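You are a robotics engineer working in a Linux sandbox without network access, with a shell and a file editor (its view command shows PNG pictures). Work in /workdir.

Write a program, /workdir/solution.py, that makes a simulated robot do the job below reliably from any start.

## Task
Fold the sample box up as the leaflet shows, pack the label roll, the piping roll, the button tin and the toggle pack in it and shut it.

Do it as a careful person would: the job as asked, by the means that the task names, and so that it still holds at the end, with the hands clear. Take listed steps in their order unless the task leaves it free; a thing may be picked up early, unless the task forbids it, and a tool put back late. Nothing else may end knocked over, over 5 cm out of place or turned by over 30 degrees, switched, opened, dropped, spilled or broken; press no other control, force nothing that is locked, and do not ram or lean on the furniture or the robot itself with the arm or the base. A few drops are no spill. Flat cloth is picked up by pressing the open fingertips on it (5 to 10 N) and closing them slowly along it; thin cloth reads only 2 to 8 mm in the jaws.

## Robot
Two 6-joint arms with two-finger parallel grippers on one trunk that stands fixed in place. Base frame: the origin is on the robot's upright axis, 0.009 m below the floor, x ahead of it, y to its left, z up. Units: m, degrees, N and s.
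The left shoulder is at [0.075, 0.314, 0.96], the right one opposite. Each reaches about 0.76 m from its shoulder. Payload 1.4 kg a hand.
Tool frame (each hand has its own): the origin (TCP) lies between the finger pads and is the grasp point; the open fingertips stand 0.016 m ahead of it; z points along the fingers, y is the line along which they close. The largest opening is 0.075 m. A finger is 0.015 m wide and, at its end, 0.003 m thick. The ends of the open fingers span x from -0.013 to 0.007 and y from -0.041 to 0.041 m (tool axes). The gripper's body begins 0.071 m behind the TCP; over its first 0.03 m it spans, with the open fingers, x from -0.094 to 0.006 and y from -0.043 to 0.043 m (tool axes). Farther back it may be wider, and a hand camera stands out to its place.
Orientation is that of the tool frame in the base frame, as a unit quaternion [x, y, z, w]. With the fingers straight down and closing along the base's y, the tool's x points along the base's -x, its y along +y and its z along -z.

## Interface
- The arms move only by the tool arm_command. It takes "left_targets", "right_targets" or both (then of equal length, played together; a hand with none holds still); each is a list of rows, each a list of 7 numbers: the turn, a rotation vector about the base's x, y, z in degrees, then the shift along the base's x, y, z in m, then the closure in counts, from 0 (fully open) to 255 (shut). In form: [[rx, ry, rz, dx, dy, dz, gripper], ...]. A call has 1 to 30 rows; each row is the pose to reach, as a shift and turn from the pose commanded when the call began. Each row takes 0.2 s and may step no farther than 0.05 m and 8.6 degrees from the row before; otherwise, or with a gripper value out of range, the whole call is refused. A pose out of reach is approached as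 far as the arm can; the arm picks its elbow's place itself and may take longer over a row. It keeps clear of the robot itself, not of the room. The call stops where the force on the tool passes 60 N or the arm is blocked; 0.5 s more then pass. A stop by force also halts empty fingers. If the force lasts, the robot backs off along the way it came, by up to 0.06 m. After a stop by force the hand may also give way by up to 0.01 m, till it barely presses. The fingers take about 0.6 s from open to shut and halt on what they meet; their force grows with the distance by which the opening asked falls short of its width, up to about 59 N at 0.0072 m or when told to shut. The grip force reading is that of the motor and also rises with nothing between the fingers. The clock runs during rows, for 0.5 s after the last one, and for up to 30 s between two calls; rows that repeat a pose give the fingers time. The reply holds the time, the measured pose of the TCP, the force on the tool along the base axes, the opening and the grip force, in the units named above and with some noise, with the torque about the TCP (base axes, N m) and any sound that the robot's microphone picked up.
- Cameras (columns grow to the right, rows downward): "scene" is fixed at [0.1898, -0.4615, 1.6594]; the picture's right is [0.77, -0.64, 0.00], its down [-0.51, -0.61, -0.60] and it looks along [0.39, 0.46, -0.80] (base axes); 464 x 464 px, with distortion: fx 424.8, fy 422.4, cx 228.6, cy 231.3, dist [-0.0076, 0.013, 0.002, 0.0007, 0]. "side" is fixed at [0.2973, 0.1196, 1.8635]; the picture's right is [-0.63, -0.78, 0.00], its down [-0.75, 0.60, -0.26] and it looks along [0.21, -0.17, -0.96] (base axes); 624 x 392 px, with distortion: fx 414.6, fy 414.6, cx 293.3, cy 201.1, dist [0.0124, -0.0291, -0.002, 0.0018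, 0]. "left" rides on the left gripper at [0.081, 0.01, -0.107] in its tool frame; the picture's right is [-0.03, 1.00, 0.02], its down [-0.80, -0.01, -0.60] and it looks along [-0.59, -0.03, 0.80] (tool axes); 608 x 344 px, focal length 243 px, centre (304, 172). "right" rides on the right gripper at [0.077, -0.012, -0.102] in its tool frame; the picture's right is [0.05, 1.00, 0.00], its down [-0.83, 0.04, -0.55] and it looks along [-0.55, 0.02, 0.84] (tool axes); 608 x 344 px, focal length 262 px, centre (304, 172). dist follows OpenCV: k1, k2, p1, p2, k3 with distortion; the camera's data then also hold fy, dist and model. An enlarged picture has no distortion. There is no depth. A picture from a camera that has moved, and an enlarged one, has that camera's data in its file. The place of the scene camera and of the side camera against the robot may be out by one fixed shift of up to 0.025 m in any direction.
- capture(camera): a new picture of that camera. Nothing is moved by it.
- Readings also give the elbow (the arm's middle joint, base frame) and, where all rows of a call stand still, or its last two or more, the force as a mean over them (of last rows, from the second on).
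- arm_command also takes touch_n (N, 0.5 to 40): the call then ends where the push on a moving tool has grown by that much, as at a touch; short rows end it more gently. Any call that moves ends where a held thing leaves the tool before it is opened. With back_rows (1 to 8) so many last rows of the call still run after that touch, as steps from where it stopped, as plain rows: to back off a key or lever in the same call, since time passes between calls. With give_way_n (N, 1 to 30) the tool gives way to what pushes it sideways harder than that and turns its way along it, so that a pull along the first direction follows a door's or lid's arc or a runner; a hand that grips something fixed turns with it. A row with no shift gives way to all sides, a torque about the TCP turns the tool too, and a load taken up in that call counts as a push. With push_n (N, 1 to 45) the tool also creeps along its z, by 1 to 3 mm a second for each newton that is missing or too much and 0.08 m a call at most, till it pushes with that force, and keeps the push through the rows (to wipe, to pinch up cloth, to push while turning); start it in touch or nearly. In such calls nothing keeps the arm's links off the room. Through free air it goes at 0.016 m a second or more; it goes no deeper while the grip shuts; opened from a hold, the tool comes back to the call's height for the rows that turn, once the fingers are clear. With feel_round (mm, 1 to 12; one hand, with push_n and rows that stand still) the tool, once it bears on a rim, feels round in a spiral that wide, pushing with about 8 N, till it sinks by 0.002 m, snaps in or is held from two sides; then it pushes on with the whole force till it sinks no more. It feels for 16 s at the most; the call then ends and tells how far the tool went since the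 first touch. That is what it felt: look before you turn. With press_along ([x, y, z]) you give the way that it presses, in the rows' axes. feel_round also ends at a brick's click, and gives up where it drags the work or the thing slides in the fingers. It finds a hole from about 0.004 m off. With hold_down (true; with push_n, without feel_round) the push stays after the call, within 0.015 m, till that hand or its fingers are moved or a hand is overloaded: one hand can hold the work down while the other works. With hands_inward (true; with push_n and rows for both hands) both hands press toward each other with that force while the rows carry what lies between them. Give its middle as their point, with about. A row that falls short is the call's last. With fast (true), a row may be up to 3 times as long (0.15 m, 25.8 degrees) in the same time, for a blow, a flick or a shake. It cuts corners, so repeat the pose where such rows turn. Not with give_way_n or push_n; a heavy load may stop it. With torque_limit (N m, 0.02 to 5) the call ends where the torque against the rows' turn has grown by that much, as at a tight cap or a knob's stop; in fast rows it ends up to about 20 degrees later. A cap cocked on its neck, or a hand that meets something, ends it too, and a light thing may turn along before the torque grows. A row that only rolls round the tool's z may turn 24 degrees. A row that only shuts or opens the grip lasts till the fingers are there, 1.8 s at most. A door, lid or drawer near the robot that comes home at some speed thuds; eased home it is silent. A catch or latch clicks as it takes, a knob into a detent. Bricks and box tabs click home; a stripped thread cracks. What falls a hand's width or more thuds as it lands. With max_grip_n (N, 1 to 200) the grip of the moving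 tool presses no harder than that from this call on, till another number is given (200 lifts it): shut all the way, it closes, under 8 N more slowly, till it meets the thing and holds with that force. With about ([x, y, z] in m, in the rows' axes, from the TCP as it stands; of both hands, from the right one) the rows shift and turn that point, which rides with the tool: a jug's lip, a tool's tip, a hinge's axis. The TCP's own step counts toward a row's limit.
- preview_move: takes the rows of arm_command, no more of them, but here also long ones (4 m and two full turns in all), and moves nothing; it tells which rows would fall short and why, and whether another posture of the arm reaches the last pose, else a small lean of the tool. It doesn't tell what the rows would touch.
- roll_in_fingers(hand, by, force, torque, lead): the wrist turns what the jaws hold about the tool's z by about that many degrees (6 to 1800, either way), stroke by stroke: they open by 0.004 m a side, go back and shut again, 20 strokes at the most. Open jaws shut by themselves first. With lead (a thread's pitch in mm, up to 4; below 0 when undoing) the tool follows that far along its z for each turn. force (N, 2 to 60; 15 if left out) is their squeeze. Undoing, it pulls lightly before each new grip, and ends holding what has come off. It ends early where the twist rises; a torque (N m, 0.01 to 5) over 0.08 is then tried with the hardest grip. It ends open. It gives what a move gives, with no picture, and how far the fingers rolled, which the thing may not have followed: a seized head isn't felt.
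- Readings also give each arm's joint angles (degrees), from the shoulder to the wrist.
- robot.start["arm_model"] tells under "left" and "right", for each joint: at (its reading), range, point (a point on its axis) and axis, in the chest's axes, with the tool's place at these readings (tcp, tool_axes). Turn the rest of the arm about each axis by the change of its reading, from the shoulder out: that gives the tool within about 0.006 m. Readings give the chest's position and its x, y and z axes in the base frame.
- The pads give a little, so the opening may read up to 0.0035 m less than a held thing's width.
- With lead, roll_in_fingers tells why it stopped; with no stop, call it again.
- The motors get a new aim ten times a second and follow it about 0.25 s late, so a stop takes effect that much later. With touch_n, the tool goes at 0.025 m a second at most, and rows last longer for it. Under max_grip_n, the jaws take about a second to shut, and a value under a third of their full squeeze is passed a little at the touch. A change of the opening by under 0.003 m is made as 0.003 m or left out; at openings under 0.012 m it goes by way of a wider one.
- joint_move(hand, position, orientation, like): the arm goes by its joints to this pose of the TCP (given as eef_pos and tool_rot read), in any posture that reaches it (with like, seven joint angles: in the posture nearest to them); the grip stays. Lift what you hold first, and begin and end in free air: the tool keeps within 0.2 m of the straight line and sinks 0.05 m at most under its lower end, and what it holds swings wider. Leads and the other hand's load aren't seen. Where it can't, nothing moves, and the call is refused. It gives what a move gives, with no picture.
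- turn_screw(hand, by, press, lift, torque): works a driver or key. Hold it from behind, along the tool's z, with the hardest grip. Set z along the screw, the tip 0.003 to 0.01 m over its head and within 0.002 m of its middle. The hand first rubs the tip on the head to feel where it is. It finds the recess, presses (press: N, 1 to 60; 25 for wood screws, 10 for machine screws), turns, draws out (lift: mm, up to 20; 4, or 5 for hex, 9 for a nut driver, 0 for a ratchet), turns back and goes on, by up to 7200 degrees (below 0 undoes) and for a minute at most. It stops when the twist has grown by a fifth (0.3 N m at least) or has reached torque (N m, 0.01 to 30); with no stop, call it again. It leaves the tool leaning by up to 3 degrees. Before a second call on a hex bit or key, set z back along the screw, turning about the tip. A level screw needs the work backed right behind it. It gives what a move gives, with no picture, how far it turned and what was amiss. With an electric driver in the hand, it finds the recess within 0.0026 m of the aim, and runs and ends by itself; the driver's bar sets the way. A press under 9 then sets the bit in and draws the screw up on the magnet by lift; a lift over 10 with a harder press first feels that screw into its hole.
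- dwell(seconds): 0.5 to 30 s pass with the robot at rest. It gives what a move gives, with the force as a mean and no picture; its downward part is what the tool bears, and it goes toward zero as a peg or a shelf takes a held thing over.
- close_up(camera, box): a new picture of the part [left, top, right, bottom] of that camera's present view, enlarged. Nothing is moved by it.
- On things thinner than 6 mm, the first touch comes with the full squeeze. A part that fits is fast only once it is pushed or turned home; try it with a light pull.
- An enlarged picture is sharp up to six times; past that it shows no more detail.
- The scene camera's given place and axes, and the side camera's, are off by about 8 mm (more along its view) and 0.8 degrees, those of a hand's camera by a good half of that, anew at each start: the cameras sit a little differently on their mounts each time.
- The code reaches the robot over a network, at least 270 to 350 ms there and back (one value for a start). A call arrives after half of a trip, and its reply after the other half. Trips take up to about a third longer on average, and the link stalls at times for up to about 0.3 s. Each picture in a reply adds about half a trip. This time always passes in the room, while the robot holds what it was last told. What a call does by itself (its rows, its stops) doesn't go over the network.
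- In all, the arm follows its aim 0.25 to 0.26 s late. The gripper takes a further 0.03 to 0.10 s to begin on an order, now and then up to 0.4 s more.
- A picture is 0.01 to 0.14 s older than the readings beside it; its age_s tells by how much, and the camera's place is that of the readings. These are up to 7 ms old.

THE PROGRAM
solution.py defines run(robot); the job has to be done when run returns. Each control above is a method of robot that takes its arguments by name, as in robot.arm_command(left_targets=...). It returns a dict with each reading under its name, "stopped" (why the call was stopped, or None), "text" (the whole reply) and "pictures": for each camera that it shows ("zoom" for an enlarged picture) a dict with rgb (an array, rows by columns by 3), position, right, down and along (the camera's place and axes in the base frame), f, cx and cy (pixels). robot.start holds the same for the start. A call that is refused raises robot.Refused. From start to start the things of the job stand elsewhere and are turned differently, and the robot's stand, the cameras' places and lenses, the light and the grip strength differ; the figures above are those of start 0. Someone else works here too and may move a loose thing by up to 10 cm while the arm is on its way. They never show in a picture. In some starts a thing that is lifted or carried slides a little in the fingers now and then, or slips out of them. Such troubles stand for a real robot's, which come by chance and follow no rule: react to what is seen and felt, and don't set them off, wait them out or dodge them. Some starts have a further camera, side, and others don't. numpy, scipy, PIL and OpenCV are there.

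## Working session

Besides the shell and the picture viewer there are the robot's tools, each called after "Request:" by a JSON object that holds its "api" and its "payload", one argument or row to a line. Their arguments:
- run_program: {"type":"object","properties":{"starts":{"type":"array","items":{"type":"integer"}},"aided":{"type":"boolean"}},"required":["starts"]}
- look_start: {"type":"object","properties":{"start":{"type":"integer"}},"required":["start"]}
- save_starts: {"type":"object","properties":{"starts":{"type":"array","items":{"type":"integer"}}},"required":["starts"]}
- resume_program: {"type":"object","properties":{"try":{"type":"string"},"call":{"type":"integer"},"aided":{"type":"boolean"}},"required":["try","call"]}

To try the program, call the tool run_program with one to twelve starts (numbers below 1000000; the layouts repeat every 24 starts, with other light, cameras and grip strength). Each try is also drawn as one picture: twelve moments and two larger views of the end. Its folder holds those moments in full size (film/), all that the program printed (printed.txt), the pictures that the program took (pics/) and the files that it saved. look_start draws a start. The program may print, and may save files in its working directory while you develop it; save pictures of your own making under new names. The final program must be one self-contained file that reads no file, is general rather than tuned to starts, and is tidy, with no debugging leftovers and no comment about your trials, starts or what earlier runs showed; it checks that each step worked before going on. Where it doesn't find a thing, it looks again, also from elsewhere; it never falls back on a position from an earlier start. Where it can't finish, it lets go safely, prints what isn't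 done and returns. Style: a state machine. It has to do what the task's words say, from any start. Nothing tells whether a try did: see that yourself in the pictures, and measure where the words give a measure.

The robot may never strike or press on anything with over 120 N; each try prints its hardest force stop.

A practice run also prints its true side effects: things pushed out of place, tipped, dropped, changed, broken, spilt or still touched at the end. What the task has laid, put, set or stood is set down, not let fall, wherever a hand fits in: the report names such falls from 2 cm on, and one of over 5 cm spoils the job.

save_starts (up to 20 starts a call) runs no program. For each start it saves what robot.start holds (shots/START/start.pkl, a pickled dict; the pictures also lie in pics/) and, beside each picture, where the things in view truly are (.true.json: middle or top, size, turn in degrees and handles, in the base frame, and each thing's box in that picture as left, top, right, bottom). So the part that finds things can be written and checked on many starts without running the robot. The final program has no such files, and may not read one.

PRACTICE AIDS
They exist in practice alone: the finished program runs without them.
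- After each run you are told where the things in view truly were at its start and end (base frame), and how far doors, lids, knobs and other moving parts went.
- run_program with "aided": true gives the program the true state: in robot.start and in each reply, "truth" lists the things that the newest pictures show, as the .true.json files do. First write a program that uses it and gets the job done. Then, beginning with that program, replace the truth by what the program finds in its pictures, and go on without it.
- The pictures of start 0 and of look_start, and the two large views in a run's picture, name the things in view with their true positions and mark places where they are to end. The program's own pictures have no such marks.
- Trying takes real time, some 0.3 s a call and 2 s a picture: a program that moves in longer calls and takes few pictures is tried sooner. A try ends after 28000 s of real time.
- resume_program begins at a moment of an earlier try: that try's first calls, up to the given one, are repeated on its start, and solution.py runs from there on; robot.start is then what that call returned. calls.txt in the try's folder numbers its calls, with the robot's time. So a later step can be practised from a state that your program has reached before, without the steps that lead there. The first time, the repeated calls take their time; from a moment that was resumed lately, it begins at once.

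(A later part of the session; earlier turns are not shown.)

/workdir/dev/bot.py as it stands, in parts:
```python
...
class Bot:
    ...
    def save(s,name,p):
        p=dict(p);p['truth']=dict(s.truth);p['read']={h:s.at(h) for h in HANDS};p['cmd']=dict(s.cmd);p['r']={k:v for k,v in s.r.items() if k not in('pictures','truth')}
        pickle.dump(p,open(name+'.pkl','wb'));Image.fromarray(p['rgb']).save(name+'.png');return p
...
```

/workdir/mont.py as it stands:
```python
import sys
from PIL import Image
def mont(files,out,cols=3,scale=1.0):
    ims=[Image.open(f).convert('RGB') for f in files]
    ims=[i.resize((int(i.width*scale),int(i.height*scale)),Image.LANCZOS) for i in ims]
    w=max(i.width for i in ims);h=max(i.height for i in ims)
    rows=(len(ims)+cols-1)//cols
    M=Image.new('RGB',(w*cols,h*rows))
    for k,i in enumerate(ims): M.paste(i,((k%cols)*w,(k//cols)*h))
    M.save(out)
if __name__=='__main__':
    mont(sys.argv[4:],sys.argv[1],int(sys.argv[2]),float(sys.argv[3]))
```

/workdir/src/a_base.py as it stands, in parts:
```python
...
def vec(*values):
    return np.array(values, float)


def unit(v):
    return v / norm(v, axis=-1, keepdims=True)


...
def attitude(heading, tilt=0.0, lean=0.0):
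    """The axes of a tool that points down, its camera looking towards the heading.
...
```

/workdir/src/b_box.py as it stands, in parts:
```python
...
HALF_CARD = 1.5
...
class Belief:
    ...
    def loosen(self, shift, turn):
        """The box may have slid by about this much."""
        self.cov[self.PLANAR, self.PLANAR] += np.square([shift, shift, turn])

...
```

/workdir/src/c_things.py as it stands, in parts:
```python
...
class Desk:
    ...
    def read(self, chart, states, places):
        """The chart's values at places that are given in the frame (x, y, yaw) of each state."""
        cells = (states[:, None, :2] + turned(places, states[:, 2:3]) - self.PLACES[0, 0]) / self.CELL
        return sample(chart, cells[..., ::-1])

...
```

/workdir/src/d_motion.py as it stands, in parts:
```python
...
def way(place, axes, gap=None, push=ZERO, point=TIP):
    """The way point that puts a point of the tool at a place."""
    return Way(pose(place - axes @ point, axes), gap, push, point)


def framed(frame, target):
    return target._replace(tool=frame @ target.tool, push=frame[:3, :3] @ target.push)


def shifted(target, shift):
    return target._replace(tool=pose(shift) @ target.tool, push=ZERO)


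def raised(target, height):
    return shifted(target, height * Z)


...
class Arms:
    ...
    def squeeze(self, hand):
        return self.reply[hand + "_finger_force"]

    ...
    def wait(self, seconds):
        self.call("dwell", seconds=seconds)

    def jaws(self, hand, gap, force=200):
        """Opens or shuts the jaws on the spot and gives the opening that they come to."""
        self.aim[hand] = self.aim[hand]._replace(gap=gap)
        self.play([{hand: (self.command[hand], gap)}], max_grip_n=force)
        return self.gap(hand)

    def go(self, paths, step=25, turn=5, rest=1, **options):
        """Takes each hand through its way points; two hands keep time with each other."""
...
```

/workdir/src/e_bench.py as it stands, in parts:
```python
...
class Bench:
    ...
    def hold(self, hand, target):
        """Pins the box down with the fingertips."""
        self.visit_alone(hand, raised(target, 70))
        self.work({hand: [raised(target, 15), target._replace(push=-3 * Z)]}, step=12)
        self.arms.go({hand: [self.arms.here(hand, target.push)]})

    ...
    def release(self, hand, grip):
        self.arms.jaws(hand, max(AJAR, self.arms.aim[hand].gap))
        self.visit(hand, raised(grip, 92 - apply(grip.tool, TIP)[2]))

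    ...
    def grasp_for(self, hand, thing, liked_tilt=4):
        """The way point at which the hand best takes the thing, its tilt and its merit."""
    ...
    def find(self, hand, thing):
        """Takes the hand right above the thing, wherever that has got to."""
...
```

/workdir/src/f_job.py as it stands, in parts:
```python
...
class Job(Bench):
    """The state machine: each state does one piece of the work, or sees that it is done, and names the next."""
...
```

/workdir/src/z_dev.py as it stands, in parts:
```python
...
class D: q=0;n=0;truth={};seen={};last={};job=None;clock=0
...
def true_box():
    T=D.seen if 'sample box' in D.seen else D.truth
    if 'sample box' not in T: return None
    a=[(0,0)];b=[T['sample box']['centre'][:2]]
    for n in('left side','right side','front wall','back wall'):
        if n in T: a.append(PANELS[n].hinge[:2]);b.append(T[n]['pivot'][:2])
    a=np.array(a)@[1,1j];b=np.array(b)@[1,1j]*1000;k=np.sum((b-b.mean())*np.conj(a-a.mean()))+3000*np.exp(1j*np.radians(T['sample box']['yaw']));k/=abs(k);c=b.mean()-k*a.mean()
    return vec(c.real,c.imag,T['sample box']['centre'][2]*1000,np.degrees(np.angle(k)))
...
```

```bash
cd /workdir && grep -n "==" runs/118_start48/log.txt | head -14; M=70 W=170 ./rg 118 48 75 150
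```

```text
1:== survey 0 t0
34:== clear_table 26 t69
46:== clear_table 37 t115
58:== clear_table 48 t143
95:== clear_table 84 t202
107:== clear_table 95 t224
108:== fold_sides 95 t224
122:== fold_sides 105 t249
136:== fold_sides 115 t272
150:== fold_sides 125 t295
164:== fold_sides 135 t318
178:== fold_sides 145 t342
192:== fold_sides 155 t365
206:== fold_sides 165 t388
81 put:4 l[-213 172 3] g40/8 F[0 0 -2]
82 put:8 l[-214 171 0] g51/0 F[0 0 -2]
84 SIGHT toggle pack 0.84 [517.9 382.3] [-4.1 12.3]
86 SIGHT button tin 0.71 [447. 313.] [-3. 9.]
92 put:4 l[-239 74 -1] g46/7 F[0 0 -2]
93 put:8 l[-239 73 -3] g57/0 F[0 0 -2]
95 SIGHT button tin 0.73 [420.1 360. ] [-3.9 11. ]
97 SEE l q0.99 m[0 0 1] e[2 9 0 1]
98 hold:3 l[-4 36 4] g75/0 F[0 0 -3]
99 hold:4 l[-3 36 6] g75/0 F[0 0 -8]
100 carry:32 l[-3 46 8] g74/0 F[2 -4 -8] | box[443 84 750 -65 0]
101 release:1 l[-3 41 7] g75/0 F[2 -4 -8] | box[438 80 750 -65 0]
103 MISS l q0.00 m[0 0 0] e[-50 -66 0 3]
103 MISS l q0.00 m[0 0 0] e[-50 -66 0 3]
103 SEE l search q0.99 m[41 -77 0] e[0 5 1 1]
105 SEE l q0.98 m[1 -1 0] e[1 7 1 1]
105 BRING False [439. 87. -64.] r[-9,-47,11,-26] all -48 crowd 0
107 SEE l q0.95 m[1 -1 0] e[1 8 1 1]
108 hold:3 l[-3 36 4] g75/0 F[0 0 -3]
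109 hold:4 l[-2 36 7] g75/0 F[0 0 -8]
110 carry:32 l[1 33 8] g75/0 F[2 -3 -8] | box[432 72 750 -66 0]
111 release:1 l[1 33 8] g75/0 F[2 -3 -8]
113 MISS l q0.00 m[0 0 0] e[-43 -57 1 2]
113 MISS l q0.25 m[0 0 0] e[-43 -57 1 2]
113 SEE l search q0.99 m[40 -69 0] e[1 9 1 2]
115 SEE l q0.96 m[0 -1 0] e[2 9 1 2]
115 BRING False [434. 81. -64.] r[-6,-40,13,1] all -41 crowd 0
117 SEE l q0.99 m[0 0 0] e[2 9 1 2]
118 hold:3 l[-4 35 5] g75/0 F[0 0 -3]
119 hold:4 l[-3 34 7] g75/0 F[0 0 -8]
120 carry:32 l[-11 51 8] g74/0 F[2 -3 -8] | box[430 68 750 -66 0]
121 release:1 l[-11 51 8] g74/0 F[2 -3 -8]
123 MISS l q0.00 m[0 0 0] e[-38 -55 1 2]
123 MISS l q0.26 m[0 0 0] e[-38 -55 1 2]
123 SEE l search q0.98 m[39 -62 0] e[0 6 1 1]
125 SEE l q0.97 m[1 -1 0] e[1 8 1 2]
125 BRING False [430. 76. -64.] r[-4,-34,15,3] all -34 crowd 0
127 SEE l q0.98 m[1 -1 0] e[1 9 0 2]
128 hold:3 l[-5 38 5] g75/0 F[0 0 -3]
129 hold:4 l[-4 38 7] g75/0 F[0 0 -8]
130 carry:32 l[-4 54 8] g74/0 F[2 -3 -8] | box[428 64 750 -66 0]
131 release:1 l[-4 54 8] g74/0 F[2 -3 -8]
133 MISS l q0.00 m[0 0 0] e[-36 -52 0 2]
133 MISS l q0.24 m[0 0 0] e[-36 -52 0 2]
133 SEE l search q0.98 m[38 -59 0] e[1 8 0 1]
135 SEE l q0.97 m[1 -1 0] e[1 9 0 1]
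135 BRING False [429. 73. -64.] r[-3,-31,16,4] all -32 crowd 0
137 SEE l q0.99 m[1 -1 0] e[1 10 0 1]
138 hold:3 l[-5 37 5] g75/0 F[0 0 -3]
139 hold:4 l[-4 38 7] g75/0 F[0 0 -8]
140 carry:32 l[-5 55 8] g74/0 F[2 -3 -8] | box[427 62 750 -66 0]
141 release:1 l[-5 55 8] g74/0 F[2 -3 -8]
143 MISS l q0.00 m[0 0 0] e[-34 -50 0 1]
143 MISS l q0.27 m[0 0 0] e[-34 -50 0 1]
143 SEE l search q0.97 m[39 -57 0] e[1 9 0 1]
145 SEE l q0.98 m[1 -1 0] e[1 11 0 1]
145 BRING False [428. 72. -64.] r[-2,-30,17,4] all -30 crowd 0
147 SEE l q1.00 m[0 0 0] e[2 11 0 1]
148 hold:3 l[-3 37 5] g75/0 F[0 0 -3]
149 hold:4 l[-2 37 8] g75/0 F[0 0 -8]
150 carry:32 l[-5 55 8] g74/0 F[2 -3 -8]
```

```bash
cd /workdir && python3 - <<'E'
import glob,re
for f in sorted(glob.glob('runs/1[01]*_start*/log.txt')):
    L=open(f).read().split('\n')
    if not L[0].startswith('== survey 0'): continue
    st=None;out=[];held=False
    for i,l in enumerate(L):
        if l.startswith('=='): st=l.split()[1]
        if st=='fold_sides' and 'carry:' in l and 'hold:4' in L[i-1]:
            s=[x for x in L[i:i+8] if ' SEE ' in x]
            out.append(re.search(r'moved (\[.*?\])',s[0])[1].replace('  ',' ') if s else '?')
    print(f.split('/')[1],len(out),*out[:3])
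E
grep BRING runs/118_start48/log.txt | tail -3; sed -n 1,75p src/b_box.py
```

```text
102_start0 1 [-6 -6 -1]
102_start10 0
102_start7 1 [-1 26 -3]
102_start9 0
103_start0 1 [-5 -2 -1]
103_start1 1 [ 4 -1 -1]
103_start11 2 [ 7 21 0] [0 0 0]
103_start8 1 [ 13 -13 -2]
110_start0 1 [-5 -1 -1]
110_start2 0
110_start31 1 [26 8 -4]
110_start4 0
110_start5 0
110_start6 0
116_start25 1 [10 11 -1]
116_start27 0
116_start28 0
116_start33 1 [-15 -4  0]
116_start34 17 [ 28 -11  1] [ -3 -21  0] [-7 -6 0]
116_start55 1 [-23 18  0]
117_start24 1 [ 0 -14  0]
117_start26 0
117_start29 0
117_start30 0
117_start32 2 [ -4 -27 -2] [ 3 -10  0]
117_start34 0
117_start35 3 [27 60 0] [ 7 22 -1] [3 5 0]
118_start30 0
118_start34 0
118_start48 40 [ 41 -77  0] [ 40 -69  0] [ 39 -62  0]
118_start49 1 [ 6 17 0]
118_start50 0
118_start51 0
118_start52 0
118_start53 0
475 BRING False [407.  38. -63.] r[8,4,27,17] all 4 crowd 0
485 BRING False [406.  37. -64.] r[9,4,28,18] all 5 crowd 0
493 BRING False [405.  35. -64.] r[9,5,29,18] all 6 crowd 0
# ----------------------------------------------------------------------------------------- the box

Panel = namedtuple("Panel", "parent hinge outward length outline")
HALF_CARD = 1.5


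def lay_out_panels():
    """The panels of the flat blank, each after the one that it hangs on."""
    middle = {
        "floor": (None, 0, 1, [(86.45, -71.7), (86.45, 71.7)]),
        "front wall": ("floor", -71.7, -1, [(88.3, -118.6), (88.3, -76), (86.5, -71.7)]),
        "wall top": ("front wall", -118.6, -1, [(84, -125.2), (84, -118.6)]),
        "inner wall": ("wall top", -125.2, -1,
                       [(30.5, -169), (31.5, -171.5), (64, -171.5), (65, -169), (81.2, -169), (84, -125.2)]),
        "back wall": ("floor", 71.7, 1, [(86.6, 71.7), (86.6, 118.3)]),
        "lid": ("back wall", 118.3, 1, [(83, 118.3), (83, 251.5)]),
        "flap": ("lid", 251.5, 1, [(77, 251.5), (65.5, 289.7)]),
    }
    paired = {
        "side": ("floor", (86.45, 0), X, [(86.45, -68.3), (133.9, -68.3), (133.9, 68.3), (86.45, 68.3)]),
        "front ear": ("side", (110, -68.3), -Y,
                      [(90, -68.3), (90, -126.7), (122, -126.7), (132, -107.4), (132, -68.3)]),
        "back ear": ("side", (110, 68.3), Y, [(90, 68.3), (132, 68.3), (132, 102.5), (122, 121.5), (90, 121.5)]),
        "wing": ("lid", (81.7, 192), X,
                 [(81.7, 124.6), (91, 127.5), (99, 133), (107, 143), (121, 167), (121, 229), (81.7, 243.5)]),
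    }
    panels = {}

    def add(name, parent, hinge, outward, outline):
        outline = np.c_[outline, np.zeros(len(outline))]
        panels[name] = Panel(parent, hinge, outward, ((outline - hinge) @ outward).max(), outline)

    for name, (parent, y, sense, half) in middle.items():
        add(name, parent, y * Y, sense * Y, np.r_[half, vec(*half[::-1]) * [-1, 1]])
    for (side, sense), (name, (parent, hinge, outward, outline)) in product(FLANK.items(), paired.items()):
        add(f"{side} {name}", parent if parent in middle else f"{side} {parent}", vec(*hinge, 0) * [sense, 1, 1],
            outward * [sense, 1, 1], vec(*outline[::sense]) * [sense, 1])
    return panels


def sample_edges():
    """Points along both rims of every panel's edges: panel number, place, direction and face."""
    rows = []
    for number, panel in enumerate(PANELS.values()):
        for start, end in zip(panel.outline, np.roll(panel.outline, -1, 0)):
            count = int(norm(end - start) / 5)
            for index, face in product(range(count), (1, -1)):
                place = start + (end - start) * (index + 0.5) / count + face * HALF_CARD * Z
                rows.append((number, place, unit(end - start), face * Z))
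    return [np.array(column) for column in zip(*rows)]


FLANK = {"right": 1, "left": -1}
PANELS = lay_out_panels()
FOLDS = list(PANELS)[1:]
EDGE_PANEL, EDGE_PLACE, EDGE_ALONG, EDGE_FACE = sample_edges()
EDGE_OUT = np.cross(EDGE_ALONG, Z)


def fold_pose(panel, angle):
    turn = rot(angle * vec(panel.outward[1], -panel.outward[0], 0))
    return pose(panel.hinge - turn @ panel.hinge, turn)


def panel_poses(floor, angles):
    """Where each panel is, given the floor's pose and the angles of the folds."""
    poses = {"floor": floor}
    for name, angle in zip(FOLDS, angles):
        poses[name] = poses[PANELS[name].parent] @ fold_pose(PANELS[name], angle)
    return np.array(list(poses.values()))


def folded(name, place, *angles):
    """Where a place of the flat blank gets to, given the angles of the folds from the floor out to its panel."""
    for angle in reversed(angles):
```

```bash
cd /workdir && cat > src/z_exp.py <<'E'
def exp(job):
    arms=job.arms;P=lambda *a:print('##',*a,file=D.log)
    if D.n<50:
        h='right'
        for back in (4,6,7,10):
            out=[]
            for g in np.arange(48,43,-0.7):
                a=arms.jaws(h,g+back);b=arms.jaws(h,g);out.append('%.1f:%.1f/%.1f'%(g,a-g-back,b-g))
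            P('back',back,*out)
        job.find(h,'toggle pack');grasp=job.grasp_for(h,'toggle pack')[0]
        arms.go({h:[raised(grasp,28),raised(grasp,3)]},step=10);arms.heard='';out=[]
        for g in np.arange(43,30,-0.5):
            arms.jaws(h,g+7);b=arms.jaws(h,g);out.append('%.1f:%.1f/%.1f'%(g,b,arms.squeeze(h)))
            if 'crack' in arms.heard: break
        P('pack',*out,arms.heard)
        return None
    b=job.belief
    for press,tilt,lean,gap,sg in ((8,None,0,75,1),(20,12,0,75,1),(32,12,0,75,-1),(15,0,0,75,1),(15,35,0,75,-1),(15,12,35,0,1),(3,12,0,75,-1)):
        grip=way(vec(0,40,HALF_CARD),attitude(45,12 if tilt is None else tilt,lean),gap,-press*Z)
        job.hold('left',grip);t0=true_box();d=sg*vec(-36,-48,0)
        g=framed(b.box,grip)
        arms.go({'left':[shifted(g,d*k/6)._replace(push=press*(0.4*unit(d)-Z)) for k in range(1,7)]},step=15)
        b.loosen(30,6);job.release('left',grip)
        P('slide',press,tilt,lean,gap,d,true_box()-t0)
    return None
Job.exp=exp
E
cat build; ./build "resume='118_start53/state26 118_start48/state95',ticks=1,state='exp'"
```

```text
#!/bin/sh
# ./build final | ./build "dict-args e.g. resume='054_start2/state26',ticks=3,until='x',fails=0,state='y'"
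cd /workdir; cat src/[a-f]_*.py > solution.py; [ "$1" = final ] || { cat src/z_dev.py src/z_exp.py; echo "CFG=dict($1)"; } >> solution.py; python3 -m py_compile solution.py
```

Request:
{"api": "resume_program", "payload": {
  "try": "118_start53",
  "call": 26,
  "aided": true
}}

```text
start 53: the program ran to its end; ended at 187 s after 93 calls; force stops 0; side effects: trim toggles broken; picture: runs/119_start53/film.png
truly, at the start (base frame, m): sample box middle [0.415, -0.014, 0.74], turned -107.0 degrees; label roll middle [0.584, 0.181, 0.749]; sample box inside top [0.417, -0.014, 0.742], turned -107.0 degrees; piping roll middle [0.396, -0.407, 0.748]; button tin middle [0.453, 0.201, 0.749], turned -133.0 degrees; toggle pack middle [0.341, -0.236, 0.749], turned -10.0 degrees; sample box right front ear middle [0.29, -0.091, 0.74], turned to -0.0 degrees (shut 90.0, open 0.0); sample box right side middle [0.383, -0.119, 0.74], turned to 0.0 degrees (shut 90.0, open 0.0); sample box front wall middle [0.324, 0.013, 0.74], turned to -0.0 degrees (shut 90.0, open 0.0); sample box wall top middle [0.298, 0.021, 0.74], turned to -0.0 degrees (shut 90.0, open 0.0); sample box inner wall middle [0.273, 0.029, 0.74], turned to 0.0 degrees (shut 90.0, open 0.0); sample box right back ear middle [0.474, -0.146, 0.74], turned to 0.0 degrees (shut 90.0, open 0.0); sample box back wall middle [0.506, -0.041, 0.74], turned to -0.0 degrees (shut 90.0, open 0.0); sample box left front ear middle [0.353, 0.119, 0.74], turned to -0.0 degrees (shut 90.0, open 0.0); sample box right lid wing middle [0.567, -0.163, 0.74], turned to 0.0 degrees (shut 90.0, open 0.0); sample box left side middle [0.447, 0.092, 0.74], turned to 0.0 degrees (shut 90.0, open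 0.0)
truly, at the end (base frame, m): sample box middle [0.415, -0.014, 0.74], turned -107.0 degrees; label roll middle [0.584, 0.181, 0.749]; sample box inside top [0.417, -0.014, 0.742], turned -107.0 degrees; piping roll middle [0.396, -0.407, 0.748]; button tin middle [0.453, 0.201, 0.749], turned -133.0 degrees; toggle pack middle [0.341, -0.236, 0.749], turned -10.0 degrees; sample box left front ear middle [0.353, 0.119, 0.74], turned to -0.0 degrees (shut 90.0, open 0.0); sample box right side middle [0.383, -0.119, 0.74], turned to 0.0 degrees (shut 90.0, open 0.0); sample box right front ear middle [0.29, -0.091, 0.74], turned to -0.0 degrees (shut 90.0, open 0.0); sample box right back ear middle [0.474, -0.146, 0.74], turned to 0.0 degrees (shut 90.0, open 0.0); sample box left side middle [0.447, 0.092, 0.74], turned to 0.0 degrees (shut 90.0, open 0.0); sample box inner wall middle [0.273, 0.029, 0.74], turned to 0.0 degrees (shut 90.0, open 0.0); sample box wall top middle [0.298, 0.021, 0.74], turned to -0.0 degrees (shut 90.0, open 0.0); sample box right lid wing middle [0.567, -0.163, 0.74], turned to 0.0 degrees (shut 90.0, open 0.0); sample box front wall middle [0.324, 0.013, 0.74], turned to -0.0 degrees (shut 90.0, open 0.0); leaflet middle [0.703, -0.409, 0.872], turned -73.0 degrees
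truly, parts that move: sample box right front ear turns from 90 (shut) to 0 (open) degrees: -0 at the start, -0 to -0 on the way, -0 at the end; sample box right side turns from 90 (shut) to 0 (open) degrees: 0 at the start, 0 to 0 on the way, 0 at the end; sample box front wall turns from 90 (shut) to 0 (open) degrees: -0 at the start, -0 to -0 on the way, -0 at the end; sample box wall top turns from 90 (shut) to 0 (open) degrees: -0 at the start, -0 to -0 on the way, -0 at the end; sample box inner wall turns from 90 (shut) to 0 (open) degrees: 0 at the start, 0 to 0 on the way, 0 at the end; sample box right back ear turns from 90 (shut) to 0 (open) degrees: 0 at the start, 0 to 0 on the way, 0 at the end; sample box back wall turns from 90 (shut) to 0 (open) degrees: -0 at the start, -0 to -0 on the way, -0 at the end; sample box left front ear turns from 90 (shut) to 0 (open) degrees: -0 at the start, -0 to -0 on the way, -0 at the end
```

Request:
{"api": "resume_program", "payload": {
  "try": "118_start48",
  "call": 95,
  "aided": true
}}

```text
start 48: the program ran to its end; ended at 290 s after 30 calls; force stops 0; side effects: trim box is still touched; picture: runs/120_start48/film.png
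truly, at the start (base frame, m): sample box middle [0.462, 0.105, 0.75], turned -63.0 degrees; label roll middle [0.498, -0.111, 0.759]; sample box inside top [0.464, 0.106, 0.752], turned -63.0 degrees; piping roll middle [0.482, -0.208, 0.759]; button tin middle [0.45, 0.304, 0.759], turned 62.0 degrees; toggle pack middle [0.584, 0.346, 0.76], turned -33.0 degrees; sample box left front ear middle [0.326, 0.159, 0.75], turned to -0.0 degrees (shut 90.0, open 0.0); sample box left side middle [0.413, 0.203, 0.75], turned to 0.0 degrees (shut 90.0, open 0.0); sample box left back ear middle [0.497, 0.246, 0.75], turned to 0.0 degrees (shut 90.0, open 0.0); sample box front wall middle [0.377, 0.062, 0.75], turned to -0.0 degrees (shut 90.0, open 0.0); sample box wall top middle [0.353, 0.05, 0.75], turned to -0.0 degrees (shut 90.0, open 0.0); sample box inner wall middle [0.33, 0.038, 0.75], turned to -0.0 degrees (shut 90.0, open 0.0); sample box back wall middle [0.547, 0.148, 0.75], turned to -0.0 degrees (shut 90.0, open 0.0); sample box left lid wing middle [0.586, 0.279, 0.75], turned to 0.0 degrees (shut 90.0, open 0.0); sample box right front ear middle [0.425, -0.037, 0.75], turned to -0.0 degrees (shut 90.0, open 0.0); sample box right side middle [0.512, 0.006, 0.75], turned to 0.0 degrees (shut 90.0, open 0.0)
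truly, at the end (base frame, m): sample box middle [0.457, 0.096, 0.75], turned -63.0 degrees; label roll middle [0.505, -0.401, 0.758]; sample box inside top [0.459, 0.097, 0.752], turned -63.0 degrees; piping roll middle [0.472, -0.307, 0.759]; button tin middle [0.424, 0.349, 0.759], turned 70.0 degrees; toggle pack middle [0.522, 0.37, 0.76], turned 8.0 degrees; sample box back wall middle [0.542, 0.139, 0.75], turned to 0.0 degrees (shut 90.0, open 0.0); sample box right side middle [0.507, -0.003, 0.75], turned to 0.1 degrees (shut 90.0, open 0.0); sample box front wall middle [0.372, 0.053, 0.75], turned to 0.0 degrees (shut 90.0, open 0.0); sample box left side middle [0.408, 0.194, 0.75], turned to 0.0 degrees (shut 90.0, open 0.0); sample box right back ear middle [0.591, 0.04, 0.75], turned to 0.1 degrees (shut 90.0, open 0.0); sample box wall top middle [0.348, 0.041, 0.75], turned to 0.0 degrees (shut 90.0, open 0.0); sample box right front ear middle [0.419, -0.046, 0.75], turned to 0.1 degrees (shut 90.0, open 0.0); sample box left back ear middle [0.493, 0.237, 0.75], turned to 0.0 degrees (shut 90.0, open 0.0); sample box inner wall middle [0.324, 0.029, 0.75], turned to 0.0 degrees (shut 90.0, open 0.0); sample box left front ear middle [0.321, 0.151, 0.75], turned to 0.0 degrees (shut 90.0, open 0.0)
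truly, parts that move: sample box left front ear turns from 90 (shut) to 0 (open) degrees: -0 at the start, -0 to -0 on the way, 0 at the end; sample box left side turns from 90 (shut) to 0 (open) degrees: 0 at the start, 0 to 0 on the way, 0 at the end; sample box left back ear turns from 90 (shut) to 0 (open) degrees: 0 at the start, 0 to 0 on the way, 0 at the end; sample box front wall turns from 90 (shut) to 0 (open) degrees: -0 at the start, -0 to 0.1 on the way, 0 at the end; sample box wall top turns from 90 (shut) to 0 (open) degrees: -0 at the start, -0 to -0 on the way, 0 at the end; sample box inner wall turns from 90 (shut) to 0 (open) degrees: -0 at the start, -0 to -0 on the way, 0 at the end; sample box back wall turns from 90 (shut) to 0 (open) degrees: -0 at the start, -0 to -0 on the way, 0 at the end; sample box left lid wing turns from 90 (shut) to 0 (open) degrees: 0 at the start, 0 to 0 on the way, 0 at the end
```

```bash
cd /workdir && grep -h -E "##|Error|TROUBLE" runs/119*/log.txt runs/120*/log.txt
```

```text
## back 4 48.0:0.1/0.1 47.3:-0.2/-0.2 46.6:-0.5/-0.5 45.9:0.2/0.2 45.2:-0.1/-0.1 44.5:-0.4/-0.4 43.8:0.3/0.3 43.1:0.0/0.1
## back 6 48.0:0.1/0.1 47.3:-0.3/-0.2 46.6:-0.5/-0.5 45.9:0.2/0.2 45.2:-0.1/-0.1 44.5:-0.4/-0.4 43.8:0.3/0.3 43.1:0.0/0.1
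## back 7 48.0:0.1/0.1 47.3:-0.2/-0.2 46.6:-0.6/-0.5 45.9:0.1/0.2 45.2:-0.1/-0.1 44.5:-0.4/-0.4 43.8:0.3/0.3 43.1:0.0/0.1
## back 10 48.0:0.1/0.1 47.3:-0.2/-0.2 46.6:-0.4/-0.5 45.9:0.3/0.2 45.2:-0.1/-0.1 44.5:-0.4/-0.4 43.8:0.3/0.3 43.1:-0.1/0.1
## pack 43.0:43.0/0.1 42.5:43.0/0.1 42.0:42.0/0.1 41.5:41.1/0.1 41.0:41.1/0.7 40.5:40.6/2.7 40.0:40.3/4.3 39.5:40.2/4.8 39.0:39.3/0.1 heard: crack
## slide 8 None 0 75 [-36. -48.   0.] [-1.8 -3.2  0.   0.2]
## slide 20 12 0 75 [-36. -48.   0.] [-1.2 -2.8  0.  -0.2]
## slide 32 12 0 75 [36. 48. -0.] [ 1.2  2.8  0.  -0.2]
TROUBLE the left hand cannot reach its work
```

```bash
cd /workdir; grep -l "crack" runs/*/log.txt | tr '\n' ' '; echo; for f in $(grep -l "crack" runs/0*/log.txt runs/1[01]*/log.txt | grep -v -E "118|119"); do echo $f; grep -B3 -A3 -m1 crack $f | cut -c1-120; done
```

```text
runs/085_start11/log.txt runs/116_start25/log.txt runs/118_start53/log.txt runs/119_start53/log.txt 
runs/085_start11/log.txt
36 find:4 r[-32 420  53] g75/0 | 
37 SIGHT toggle pack 0.72 [ 348. -254.] [-7. -8.]
38 pick:5 r[-36 420   3] g75/0 | 
39 pick:7 r[-35 421   2] g38/10 |  heard: crack
40 put:11 r[-59 459  34] g37/7 | 
41 put:13 r[-57 459   2] g37/7 F[ 0  0 -2] | 
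42 put:15 r[-57 459   1] g48/0 F[ 0  0 -2] | 
runs/116_start25/log.txt
459 find:4 l[-239  276   51] g75/0 | 
460 SIGHT toggle pack 0.75 [463.2 362.1] [-7.8  1.1]
461 pick:6 l[-241  276    2] g75/0 | 
462 pick:8 l[-241  275    0] g34/21 |  heard: crack
463 pick:10 l[-242  274    2] g33/5 | 
464 pick:11 l[-242  274    2] g33/5 | 
465 convey:3 l[-307  104   43] g33/5 | 
```

```bash
cd /workdir && cat > src/z_exp.py <<'E'
def exp(job):
    arms=job.arms;P=lambda *a:print('##',*a,file=D.log)
    h='right'
    job.find(h,'toggle pack');grasp=job.grasp_for(h,'toggle pack')[0]
    arms.go({h:[raised(grasp,28),raised(grasp,3)]},step=10);arms.heard=''
    for lim,n in ((2,8),(3,20),(4,20),(5,12),(6,8),(7,8),(7.9,8),(9,4),(10,4)):
        out=[]
        for i in range(n):
            arms.jaws(h,47+i%7);t=D.clock;b=arms.jaws(h,0,lim);out.append('%.1f/%.1f'%(b,arms.squeeze(h)))
            if i==0: out.append('(%.1fs)'%(D.clock-t))
            if 'crack' in arms.heard: break
        P('lim',lim,*out,arms.heard)
        if 'crack' in arms.heard: break
Job.exp=exp
E
./build "resume='118_start53/state26',ticks=1,state='exp'"
```

```text
(no output)
```

Request:
{"api": "resume_program", "payload": {
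  "try": "118_start53",
  "call": 26
}}

```text
start 53: the program ran to its end; ended at 369 s after 192 calls; force stops 0; side effects: none; picture: runs/121_start53/film.png
truly, at the start (base frame, m): sample box middle [0.415, -0.014, 0.74], turned -107.0 degrees; label roll middle [0.584, 0.181, 0.749]; sample box inside top [0.417, -0.014, 0.742], turned -107.0 degrees; piping roll middle [0.396, -0.407, 0.748]; button tin middle [0.453, 0.201, 0.749], turned -133.0 degrees; toggle pack middle [0.341, -0.236, 0.749], turned -10.0 degrees; sample box right front ear middle [0.29, -0.091, 0.74], turned to -0.0 degrees (shut 90.0, open 0.0); sample box right side middle [0.383, -0.119, 0.74], turned to 0.0 degrees (shut 90.0, open 0.0); sample box front wall middle [0.324, 0.013, 0.74], turned to -0.0 degrees (shut 90.0, open 0.0); sample box wall top middle [0.298, 0.021, 0.74], turned to -0.0 degrees (shut 90.0, open 0.0); sample box inner wall middle [0.273, 0.029, 0.74], turned to 0.0 degrees (shut 90.0, open 0.0); sample box right back ear middle [0.474, -0.146, 0.74], turned to 0.0 degrees (shut 90.0, open 0.0); sample box back wall middle [0.506, -0.041, 0.74], turned to -0.0 degrees (shut 90.0, open 0.0); sample box left front ear middle [0.353, 0.119, 0.74], turned to -0.0 degrees (shut 90.0, open 0.0); sample box right lid wing middle [0.567, -0.163, 0.74], turned to 0.0 degrees (shut 90.0, open 0.0); sample box left side middle [0.447, 0.092, 0.74], turned to 0.0 degrees (shut 90.0, open 0.0)
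truly, at the end (base frame, m): sample box middle [0.415, -0.014, 0.74], turned -107.0 degrees; label roll middle [0.584, 0.181, 0.749]; sample box inside top [0.417, -0.014, 0.742], turned -107.0 degrees; piping roll middle [0.396, -0.407, 0.748]; button tin middle [0.453, 0.201, 0.749], turned -133.0 degrees; toggle pack middle [0.341, -0.237, 0.749], turned -10.0 degrees; sample box left front ear middle [0.353, 0.119, 0.74], turned to -0.0 degrees (shut 90.0, open 0.0); sample box right side middle [0.383, -0.119, 0.74], turned to 0.0 degrees (shut 90.0, open 0.0); sample box right front ear middle [0.29, -0.091, 0.74], turned to -0.0 degrees (shut 90.0, open 0.0); sample box right back ear middle [0.474, -0.146, 0.74], turned to 0.0 degrees (shut 90.0, open 0.0); sample box left side middle [0.447, 0.092, 0.74], turned to 0.0 degrees (shut 90.0, open 0.0); sample box inner wall middle [0.273, 0.029, 0.74], turned to 0.0 degrees (shut 90.0, open 0.0); sample box wall top middle [0.298, 0.021, 0.74], turned to -0.0 degrees (shut 90.0, open 0.0); sample box right lid wing middle [0.567, -0.163, 0.74], turned to 0.0 degrees (shut 90.0, open 0.0); sample box front wall middle [0.324, 0.013, 0.74], turned to -0.0 degrees (shut 90.0, open 0.0); leaflet middle [0.703, -0.409, 0.872], turned -73.0 degrees
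truly, parts that move: sample box right front ear turns from 90 (shut) to 0 (open) degrees: -0 at the start, -0 to -0 on the way, -0 at the end; sample box right side turns from 90 (shut) to 0 (open) degrees: 0 at the start, 0 to 0 on the way, 0 at the end; sample box front wall turns from 90 (shut) to 0 (open) degrees: -0 at the start, -0 to -0 on the way, -0 at the end; sample box wall top turns from 90 (shut) to 0 (open) degrees: -0 at the start, -0 to -0 on the way, -0 at the end; sample box inner wall turns from 90 (shut) to 0 (open) degrees: 0 at the start, 0 to 0 on the way, 0 at the end; sample box right back ear turns from 90 (shut) to 0 (open) degrees: 0 at the start, 0 to 0 on the way, 0 at the end; sample box back wall turns from 90 (shut) to 0 (open) degrees: -0 at the start, -0 to -0 on the way, -0 at the end; sample box left front ear turns from 90 (shut) to 0 (open) degrees: -0 at the start, -0 to -0 on the way, -0 at the end
```

```bash
cd /workdir && grep -h -E "##|Error|TROUBLE" runs/121*/log.txt
```

```text
## lim 2 39.6/5.6 (2.1s) 39.3/5.9 38.7/20.9 39.0/6.0 39.4/2.5 38.9/6.2 38.9/5.3 38.9/5.6 
## lim 3 38.9/5.9 (1.5s) 39.3/2.1 38.4/20.1 38.7/6.2 39.3/2.8 38.5/6.1 39.0/2.3 38.7/4.4 39.1/1.3 38.5/6.1 38.9/2.7 38.7/4.1 38.4/6.5 38.5/6.2 38.9/2.2 38.6/4.5 37.8/19.8 38.7/2.6 38.2/7.2 38.4/5.3 
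## lim 4 38.4/4.9 (1.6s) 38.2/7.1 38.4/5.7 38.7/2.4 38.2/6.9 38.2/6.0 38.2/6.9 38.4/5.5 37.4/20.0 38.2/6.2 38.2/5.8 38.2/6.9 38.2/5.7 38.2/5.7 38.2/5.3 38.1/6.1 38.4/5.8 38.1/7.6 38.1/6.9 38.2/5.3 
## lim 5 38.0/7.4 (2.1s) 37.4/20.9 38.1/6.0 38.0/7.5 38.0/7.2 38.1/6.6 38.0/7.1 38.0/7.4 38.0/7.7 38.0/5.8 37.3/20.5 38.0/6.9 
## lim 6 38.0/6.4 (1.5s) 37.8/8.5 38.0/6.0 38.0/6.0 37.7/10.0 38.0/6.0 38.1/6.0 38.0/7.6 
## lim 7 38.0/5.6 (1.6s) 37.7/9.7 37.7/10.1 37.4/20.0 37.7/10.4 38.0/6.8 38.0/7.5 38.0/7.3 
## lim 7.9 37.6/11.6 (1.6s) 37.6/10.9 38.0/7.1 38.0/6.0 37.7/9.5 37.6/11.1 37.8/6.5 38.0/5.7 
## lim 9 37.4/11.9 (1.6s) 37.6/11.3 37.6/10.6 37.4/12.0 
## lim 10 37.6/10.8 (1.8s) 37.4/11.8 37.6/11.1 37.4/11.5 
```

```bash
cd /workdir && cat > src/z_exp.py <<'E'
def exp(job):
    arms=job.arms;P=lambda *a:print('##',*a,file=D.log)
    h='right'
    job.find(h,'toggle pack');grasp=job.grasp_for(h,'toggle pack')[0]
    arms.go({h:[raised(grasp,28),raised(grasp,3)]},step=10);arms.heard=''
    Image.fromarray(arms.robot.close_up(camera=h,box=[150,120,460,340])['pictures']['zoom']['rgb']).save('a.png')
    out=[]
    for lim in (3,6,8,10,12,14,16,18,20,22,24,26,28,31,34,38,42,48,55):
        b=arms.jaws(h,0,lim);f=arms.squeeze(h);c='crack' in arms.heard;arms.wait(3);out.append('%d:%.1f/%.1f/%.1f%s'%(lim,b,f,arms.squeeze(h),'!'*c))
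        if lim==3: Image.fromarray(arms.robot.close_up(camera=h,box=[150,120,460,340])['pictures']['zoom']['rgb']).save('b.png')
        if 'crack' in arms.heard: break
    P(*out,arms.heard)
    Image.fromarray(arms.robot.close_up(camera=h,box=[150,120,460,340])['pictures']['zoom']['rgb']).save('c.png')
Job.exp=exp
E
./build "resume='118_start53/state26',ticks=1,state='exp'"
```

```text
(no output)
```

Request:
{"api": "resume_program", "payload": {
  "try": "118_start53",
  "call": 26
}}

```text
start 53: the program ran to its end; ended at 151 s after 35 calls; force stops 0; side effects: trim toggles broken; picture: runs/122_start53/film.png
truly, at the start (base frame, m): sample box middle [0.415, -0.014, 0.74], turned -107.0 degrees; label roll middle [0.584, 0.181, 0.749]; sample box inside top [0.417, -0.014, 0.742], turned -107.0 degrees; piping roll middle [0.396, -0.407, 0.748]; button tin middle [0.453, 0.201, 0.749], turned -133.0 degrees; toggle pack middle [0.341, -0.236, 0.749], turned -10.0 degrees; sample box right front ear middle [0.29, -0.091, 0.74], turned to -0.0 degrees (shut 90.0, open 0.0); sample box right side middle [0.383, -0.119, 0.74], turned to 0.0 degrees (shut 90.0, open 0.0); sample box front wall middle [0.324, 0.013, 0.74], turned to -0.0 degrees (shut 90.0, open 0.0); sample box wall top middle [0.298, 0.021, 0.74], turned to -0.0 degrees (shut 90.0, open 0.0); sample box inner wall middle [0.273, 0.029, 0.74], turned to 0.0 degrees (shut 90.0, open 0.0); sample box right back ear middle [0.474, -0.146, 0.74], turned to 0.0 degrees (shut 90.0, open 0.0); sample box back wall middle [0.506, -0.041, 0.74], turned to -0.0 degrees (shut 90.0, open 0.0); sample box left front ear middle [0.353, 0.119, 0.74], turned to -0.0 degrees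 (shut 90.0, open 0.0); sample box right lid wing middle [0.567, -0.163, 0.74], turned to 0.0 degrees (shut 90.0, open 0.0); sample box left side middle [0.447, 0.092, 0.74], turned to 0.0 degrees (shut 90.0, open 0.0)
truly, at the end (base frame, m): sample box middle [0.415, -0.014, 0.74], turned -107.0 degrees; label roll middle [0.584, 0.181, 0.749]; sample box inside top [0.417, -0.014, 0.742], turned -107.0 degrees; piping roll middle [0.396, -0.407, 0.748]; button tin middle [0.453, 0.201, 0.749], turned -133.0 degrees; toggle pack middle [0.341, -0.236, 0.749], turned -10.0 degrees; sample box left front ear middle [0.353, 0.119, 0.74], turned to -0.0 degrees (shut 90.0, open 0.0); sample box right side middle [0.383, -0.119, 0.74], turned to 0.0 degrees (shut 90.0, open 0.0); sample box right front ear middle [0.29, -0.091, 0.74], turned to -0.0 degrees (shut 90.0, open 0.0); sample box right back ear middle [0.474, -0.146, 0.74], turned to 0.0 degrees (shut 90.0, open 0.0); sample box left side middle [0.447, 0.092, 0.74], turned to 0.0 degrees (shut 90.0, open 0.0); sample box inner wall middle [0.273, 0.029, 0.74], turned to 0.0 degrees (shut 90.0, open 0.0); sample box wall top middle [0.298, 0.021, 0.74], turned to -0.0 degrees (shut 90.0, open 0.0); sample box right lid wing middle [0.567, -0.163, 0.74], turned to 0.0 degrees (shut 90.0, open 0.0); sample box front wall middle [0.324, 0.013, 0.74], turned to -0.0 degrees (shut 90.0, open 0.0); leaflet middle [0.703, -0.409, 0.872], turned -73.0 degrees
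truly, parts that move: sample box right front ear turns from 90 (shut) to 0 (open) degrees: -0 at the start, -0 to -0 on the way, -0 at the end; sample box right side turns from 90 (shut) to 0 (open) degrees: 0 at the start, 0 to 0 on the way, 0 at the end; sample box front wall turns from 90 (shut) to 0 (open) degrees: -0 at the start, -0 to -0 on the way, -0 at the end; sample box wall top turns from 90 (shut) to 0 (open) degrees: -0 at the start, -0 to -0 on the way, -0 at the end; sample box inner wall turns from 90 (shut) to 0 (open) degrees: 0 at the start, 0 to 0 on the way, 0 at the end; sample box right back ear turns from 90 (shut) to 0 (open) degrees: 0 at the start, 0 to 0 on the way, 0 at the end; sample box back wall turns from 90 (shut) to 0 (open) degrees: -0 at the start, -0 to -0 on the way, -0 at the end; sample box left front ear turns from 90 (shut) to 0 (open) degrees: -0 at the start, -0 to -0 on the way, -0 at the end
```

```bash
cd /workdir && grep -h -E "##|Error|TROUBLE" runs/122*/log.txt; python3 mont.py v/a.png 3 0.6 runs/122*/a.png runs/122*/b.png runs/122*/c.png
```

```text
## 3:39.6/6.4/6.7 6:39.6/6.2/6.3 8:39.6/6.3/5.7 10:39.6/6.4/7.0 12:39.3/9.2/9.2 14:38.9/15.0/15.3 16:38.9/15.1/15.0 18:38.9/14.7/15.1 20:38.1/17.8/17.7 22:38.1/17.7/17.6 24:37.1/19.8/20.2 26:35.0/23.0/23.1! heard: crack
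```

View /workdir/v/a.png

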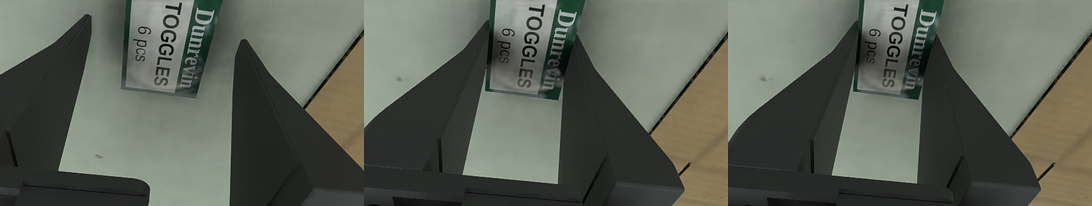

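```bash
cd /workdir && sed -n 44,75p runs/118_start53/log.txt | cut -c1-80; sed -n '50,56p' runs/118_start53/calls.txt | cut -c1-260; echo; for f in runs/11[78]_start*/log.txt; do echo -n "$(echo $f | cut -d/ -f2): "; grep "nip:5" $f | awk '{for(i=1;i<=NF;i++) if($i ~ /^g[0-9]/) printf "%s ", substr($i,2)}' | sed -E 's/4[3-9]\/0 //g'; echo; done
```

```text
36 nip:4 r[236 -10   5] g51/0 | 
37 nip:5 r[235  -9   5] g47/0 | 
38 nip:4 r[236 -10   5] g50/0 | 
39 nip:5 r[235  -9   5] g47/0 | 
40 nip:4 r[236 -10   5] g50/0 | 
41 nip:5 r[235  -9   5] g44/0 | 
42 nip:4 r[236 -10   5] g48/0 | 
43 nip:5 r[235  -9   5] g45/0 | 
44 nip:4 r[236 -10   5] g48/0 | 
45 nip:5 r[235  -9   5] g45/0 | 
46 nip:4 r[235  -9   5] g45/0 | 
47 nip:5 r[236 -10   5] g42/0 | 
48 nip:4 r[235  -9   5] g46/0 | 
49 nip:5 r[236 -10   5] g43/0 | 
50 nip:4 r[235  -9   5] g46/0 | 
51 nip:5 r[236 -10   5] g43/0 | 
52 nip:4 r[236 -10   5] g43/0 | 
53 nip:5 r[235 -10   5] g40/0 |  heard: crack
54 nip:4 r[235  -9   5] g44/0 | 
55 nip:5 r[236 -10   5] g41/0 | 
56 nip:4 r[235  -9   5] g44/0 | 
57 nip:5 r[236 -10   5] g40/0 | 
58 nip:4 r[235  -9   5] g43/0 | 
59 nip:5 r[236 -10   5] g37/0 | 
60 nip:4 r[235  -9   5] g41/0 | 
61 nip:5 r[236 -10   5] g37/0 | 
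62 nip:4 r[235  -9   5] g41/0 | 
63 nip:5 r[236 -10   5] g38/0 | 
64 nip:4 r[235  -9   5] g41/0 | 
65 nip:5 r[236 -10   5] g36/4 | 
66 nip:7 r[237 -11   6] g36/4 | 
67 convey:3 r[300   5  32] g36/4 | 
50 129.0 s arm_command
51 130.1 s arm_command
52 131.1 s arm_command
53 132.6 s arm_command
54 133.6 s arm_command
55 134.6 s arm_command
56 136.1 s arm_command

117_start24: 59/8 40/2 40/0 40/12 42/0 40/5 
117_start26: 50/0 41/0 42/0 42/0 38/3 50/0 42/0 40/0 41/0 39/1 39/1 37/6 
117_start29: 42/0 41/4 42/0 42/0 42/0 40/7 
117_start30: 
117_start32: 43/1 42/7 42/3 42/4 
117_start34: 41/0 41/0 41/0 41/0 39/6 41/0 41/0 41/0 41/0 40/0 40/0 39/10 41/0 41/0 42/0 40/4 
117_start35: 42/2 41/6 42/2 41/7 
118_start30: 41/0 42/0 42/0 38/3 40/0 38/4 
118_start34: 42/0 42/0 40/3 38/45 41/0 42/0 42/0 39/3 
118_start48: 41/0 42/0 42/0 41/0 40/7 
118_start49: 41/0 42/0 42/0 38/3 41/0 42/0 42/0 41/0 38/5 
118_start50: 42/0 40/0 41/0 41/0 39/1 40/0 38/8 41/0 40/0 41/0 41/0 39/3 
118_start51: 45/2 44/4 45/8 
118_start52: 41/2 42/0 40/5 40/2 41/0 39/5 
118_start53: 42/0 40/0 41/0 40/0 37/0 37/0 38/0 36/4 41/0 42/0 42/0 39/0 40/0 40/0 37/0 38/0 36/4 
```

```bash
cd /workdir && cat > src/z_exp.py <<'E'
def exp(job):
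    arms=job.arms;P=lambda *a:print('##',*a,file=D.log)
    h='left' if job.things['toggle pack'].place[1]>0 else 'right'
    job.find(h,'toggle pack');grasp=job.grasp_for(h,'toggle pack')[0]
    arms.go({h:[raised(grasp,28),raised(grasp,3)]},step=10);arms.heard=''
    for lim,n in ((3,15),(7,15),(12,10)):
        out=[]
        for i in range(n):
            if out or lim>3: arms.jaws(h,50+i%7)
            t=D.clock;b=arms.jaws(h,0,lim);out.append('%.1f/%.0f'%(b,arms.squeeze(h)))
            if i==0: out.append('(%.1fs)'%(D.clock-t))
            if 'crack' in arms.heard: out.append('!');arms.heard=''
        P('lim',lim,*out)
    print(open('log.txt').read().split('##',1)[1])
Job.exp=exp
_s=Job.survey
Job.survey=lambda self:_s(self) and 'exp'
E
./build "ticks=2"; ./rg 116 25 455 464
```

```text
455 SIGHT piping roll 0.66 [454.8 -3.5] [-7.2 -0.5]
457 SEE l q1.00 m[-10 -4 0] e[-6 1 2 0]
460 SIGHT toggle pack 0.75 [463.2 362.1] [-7.8 1.1]
462 pick:8 l[-241 275 0] g34/21 | heard: crack
```

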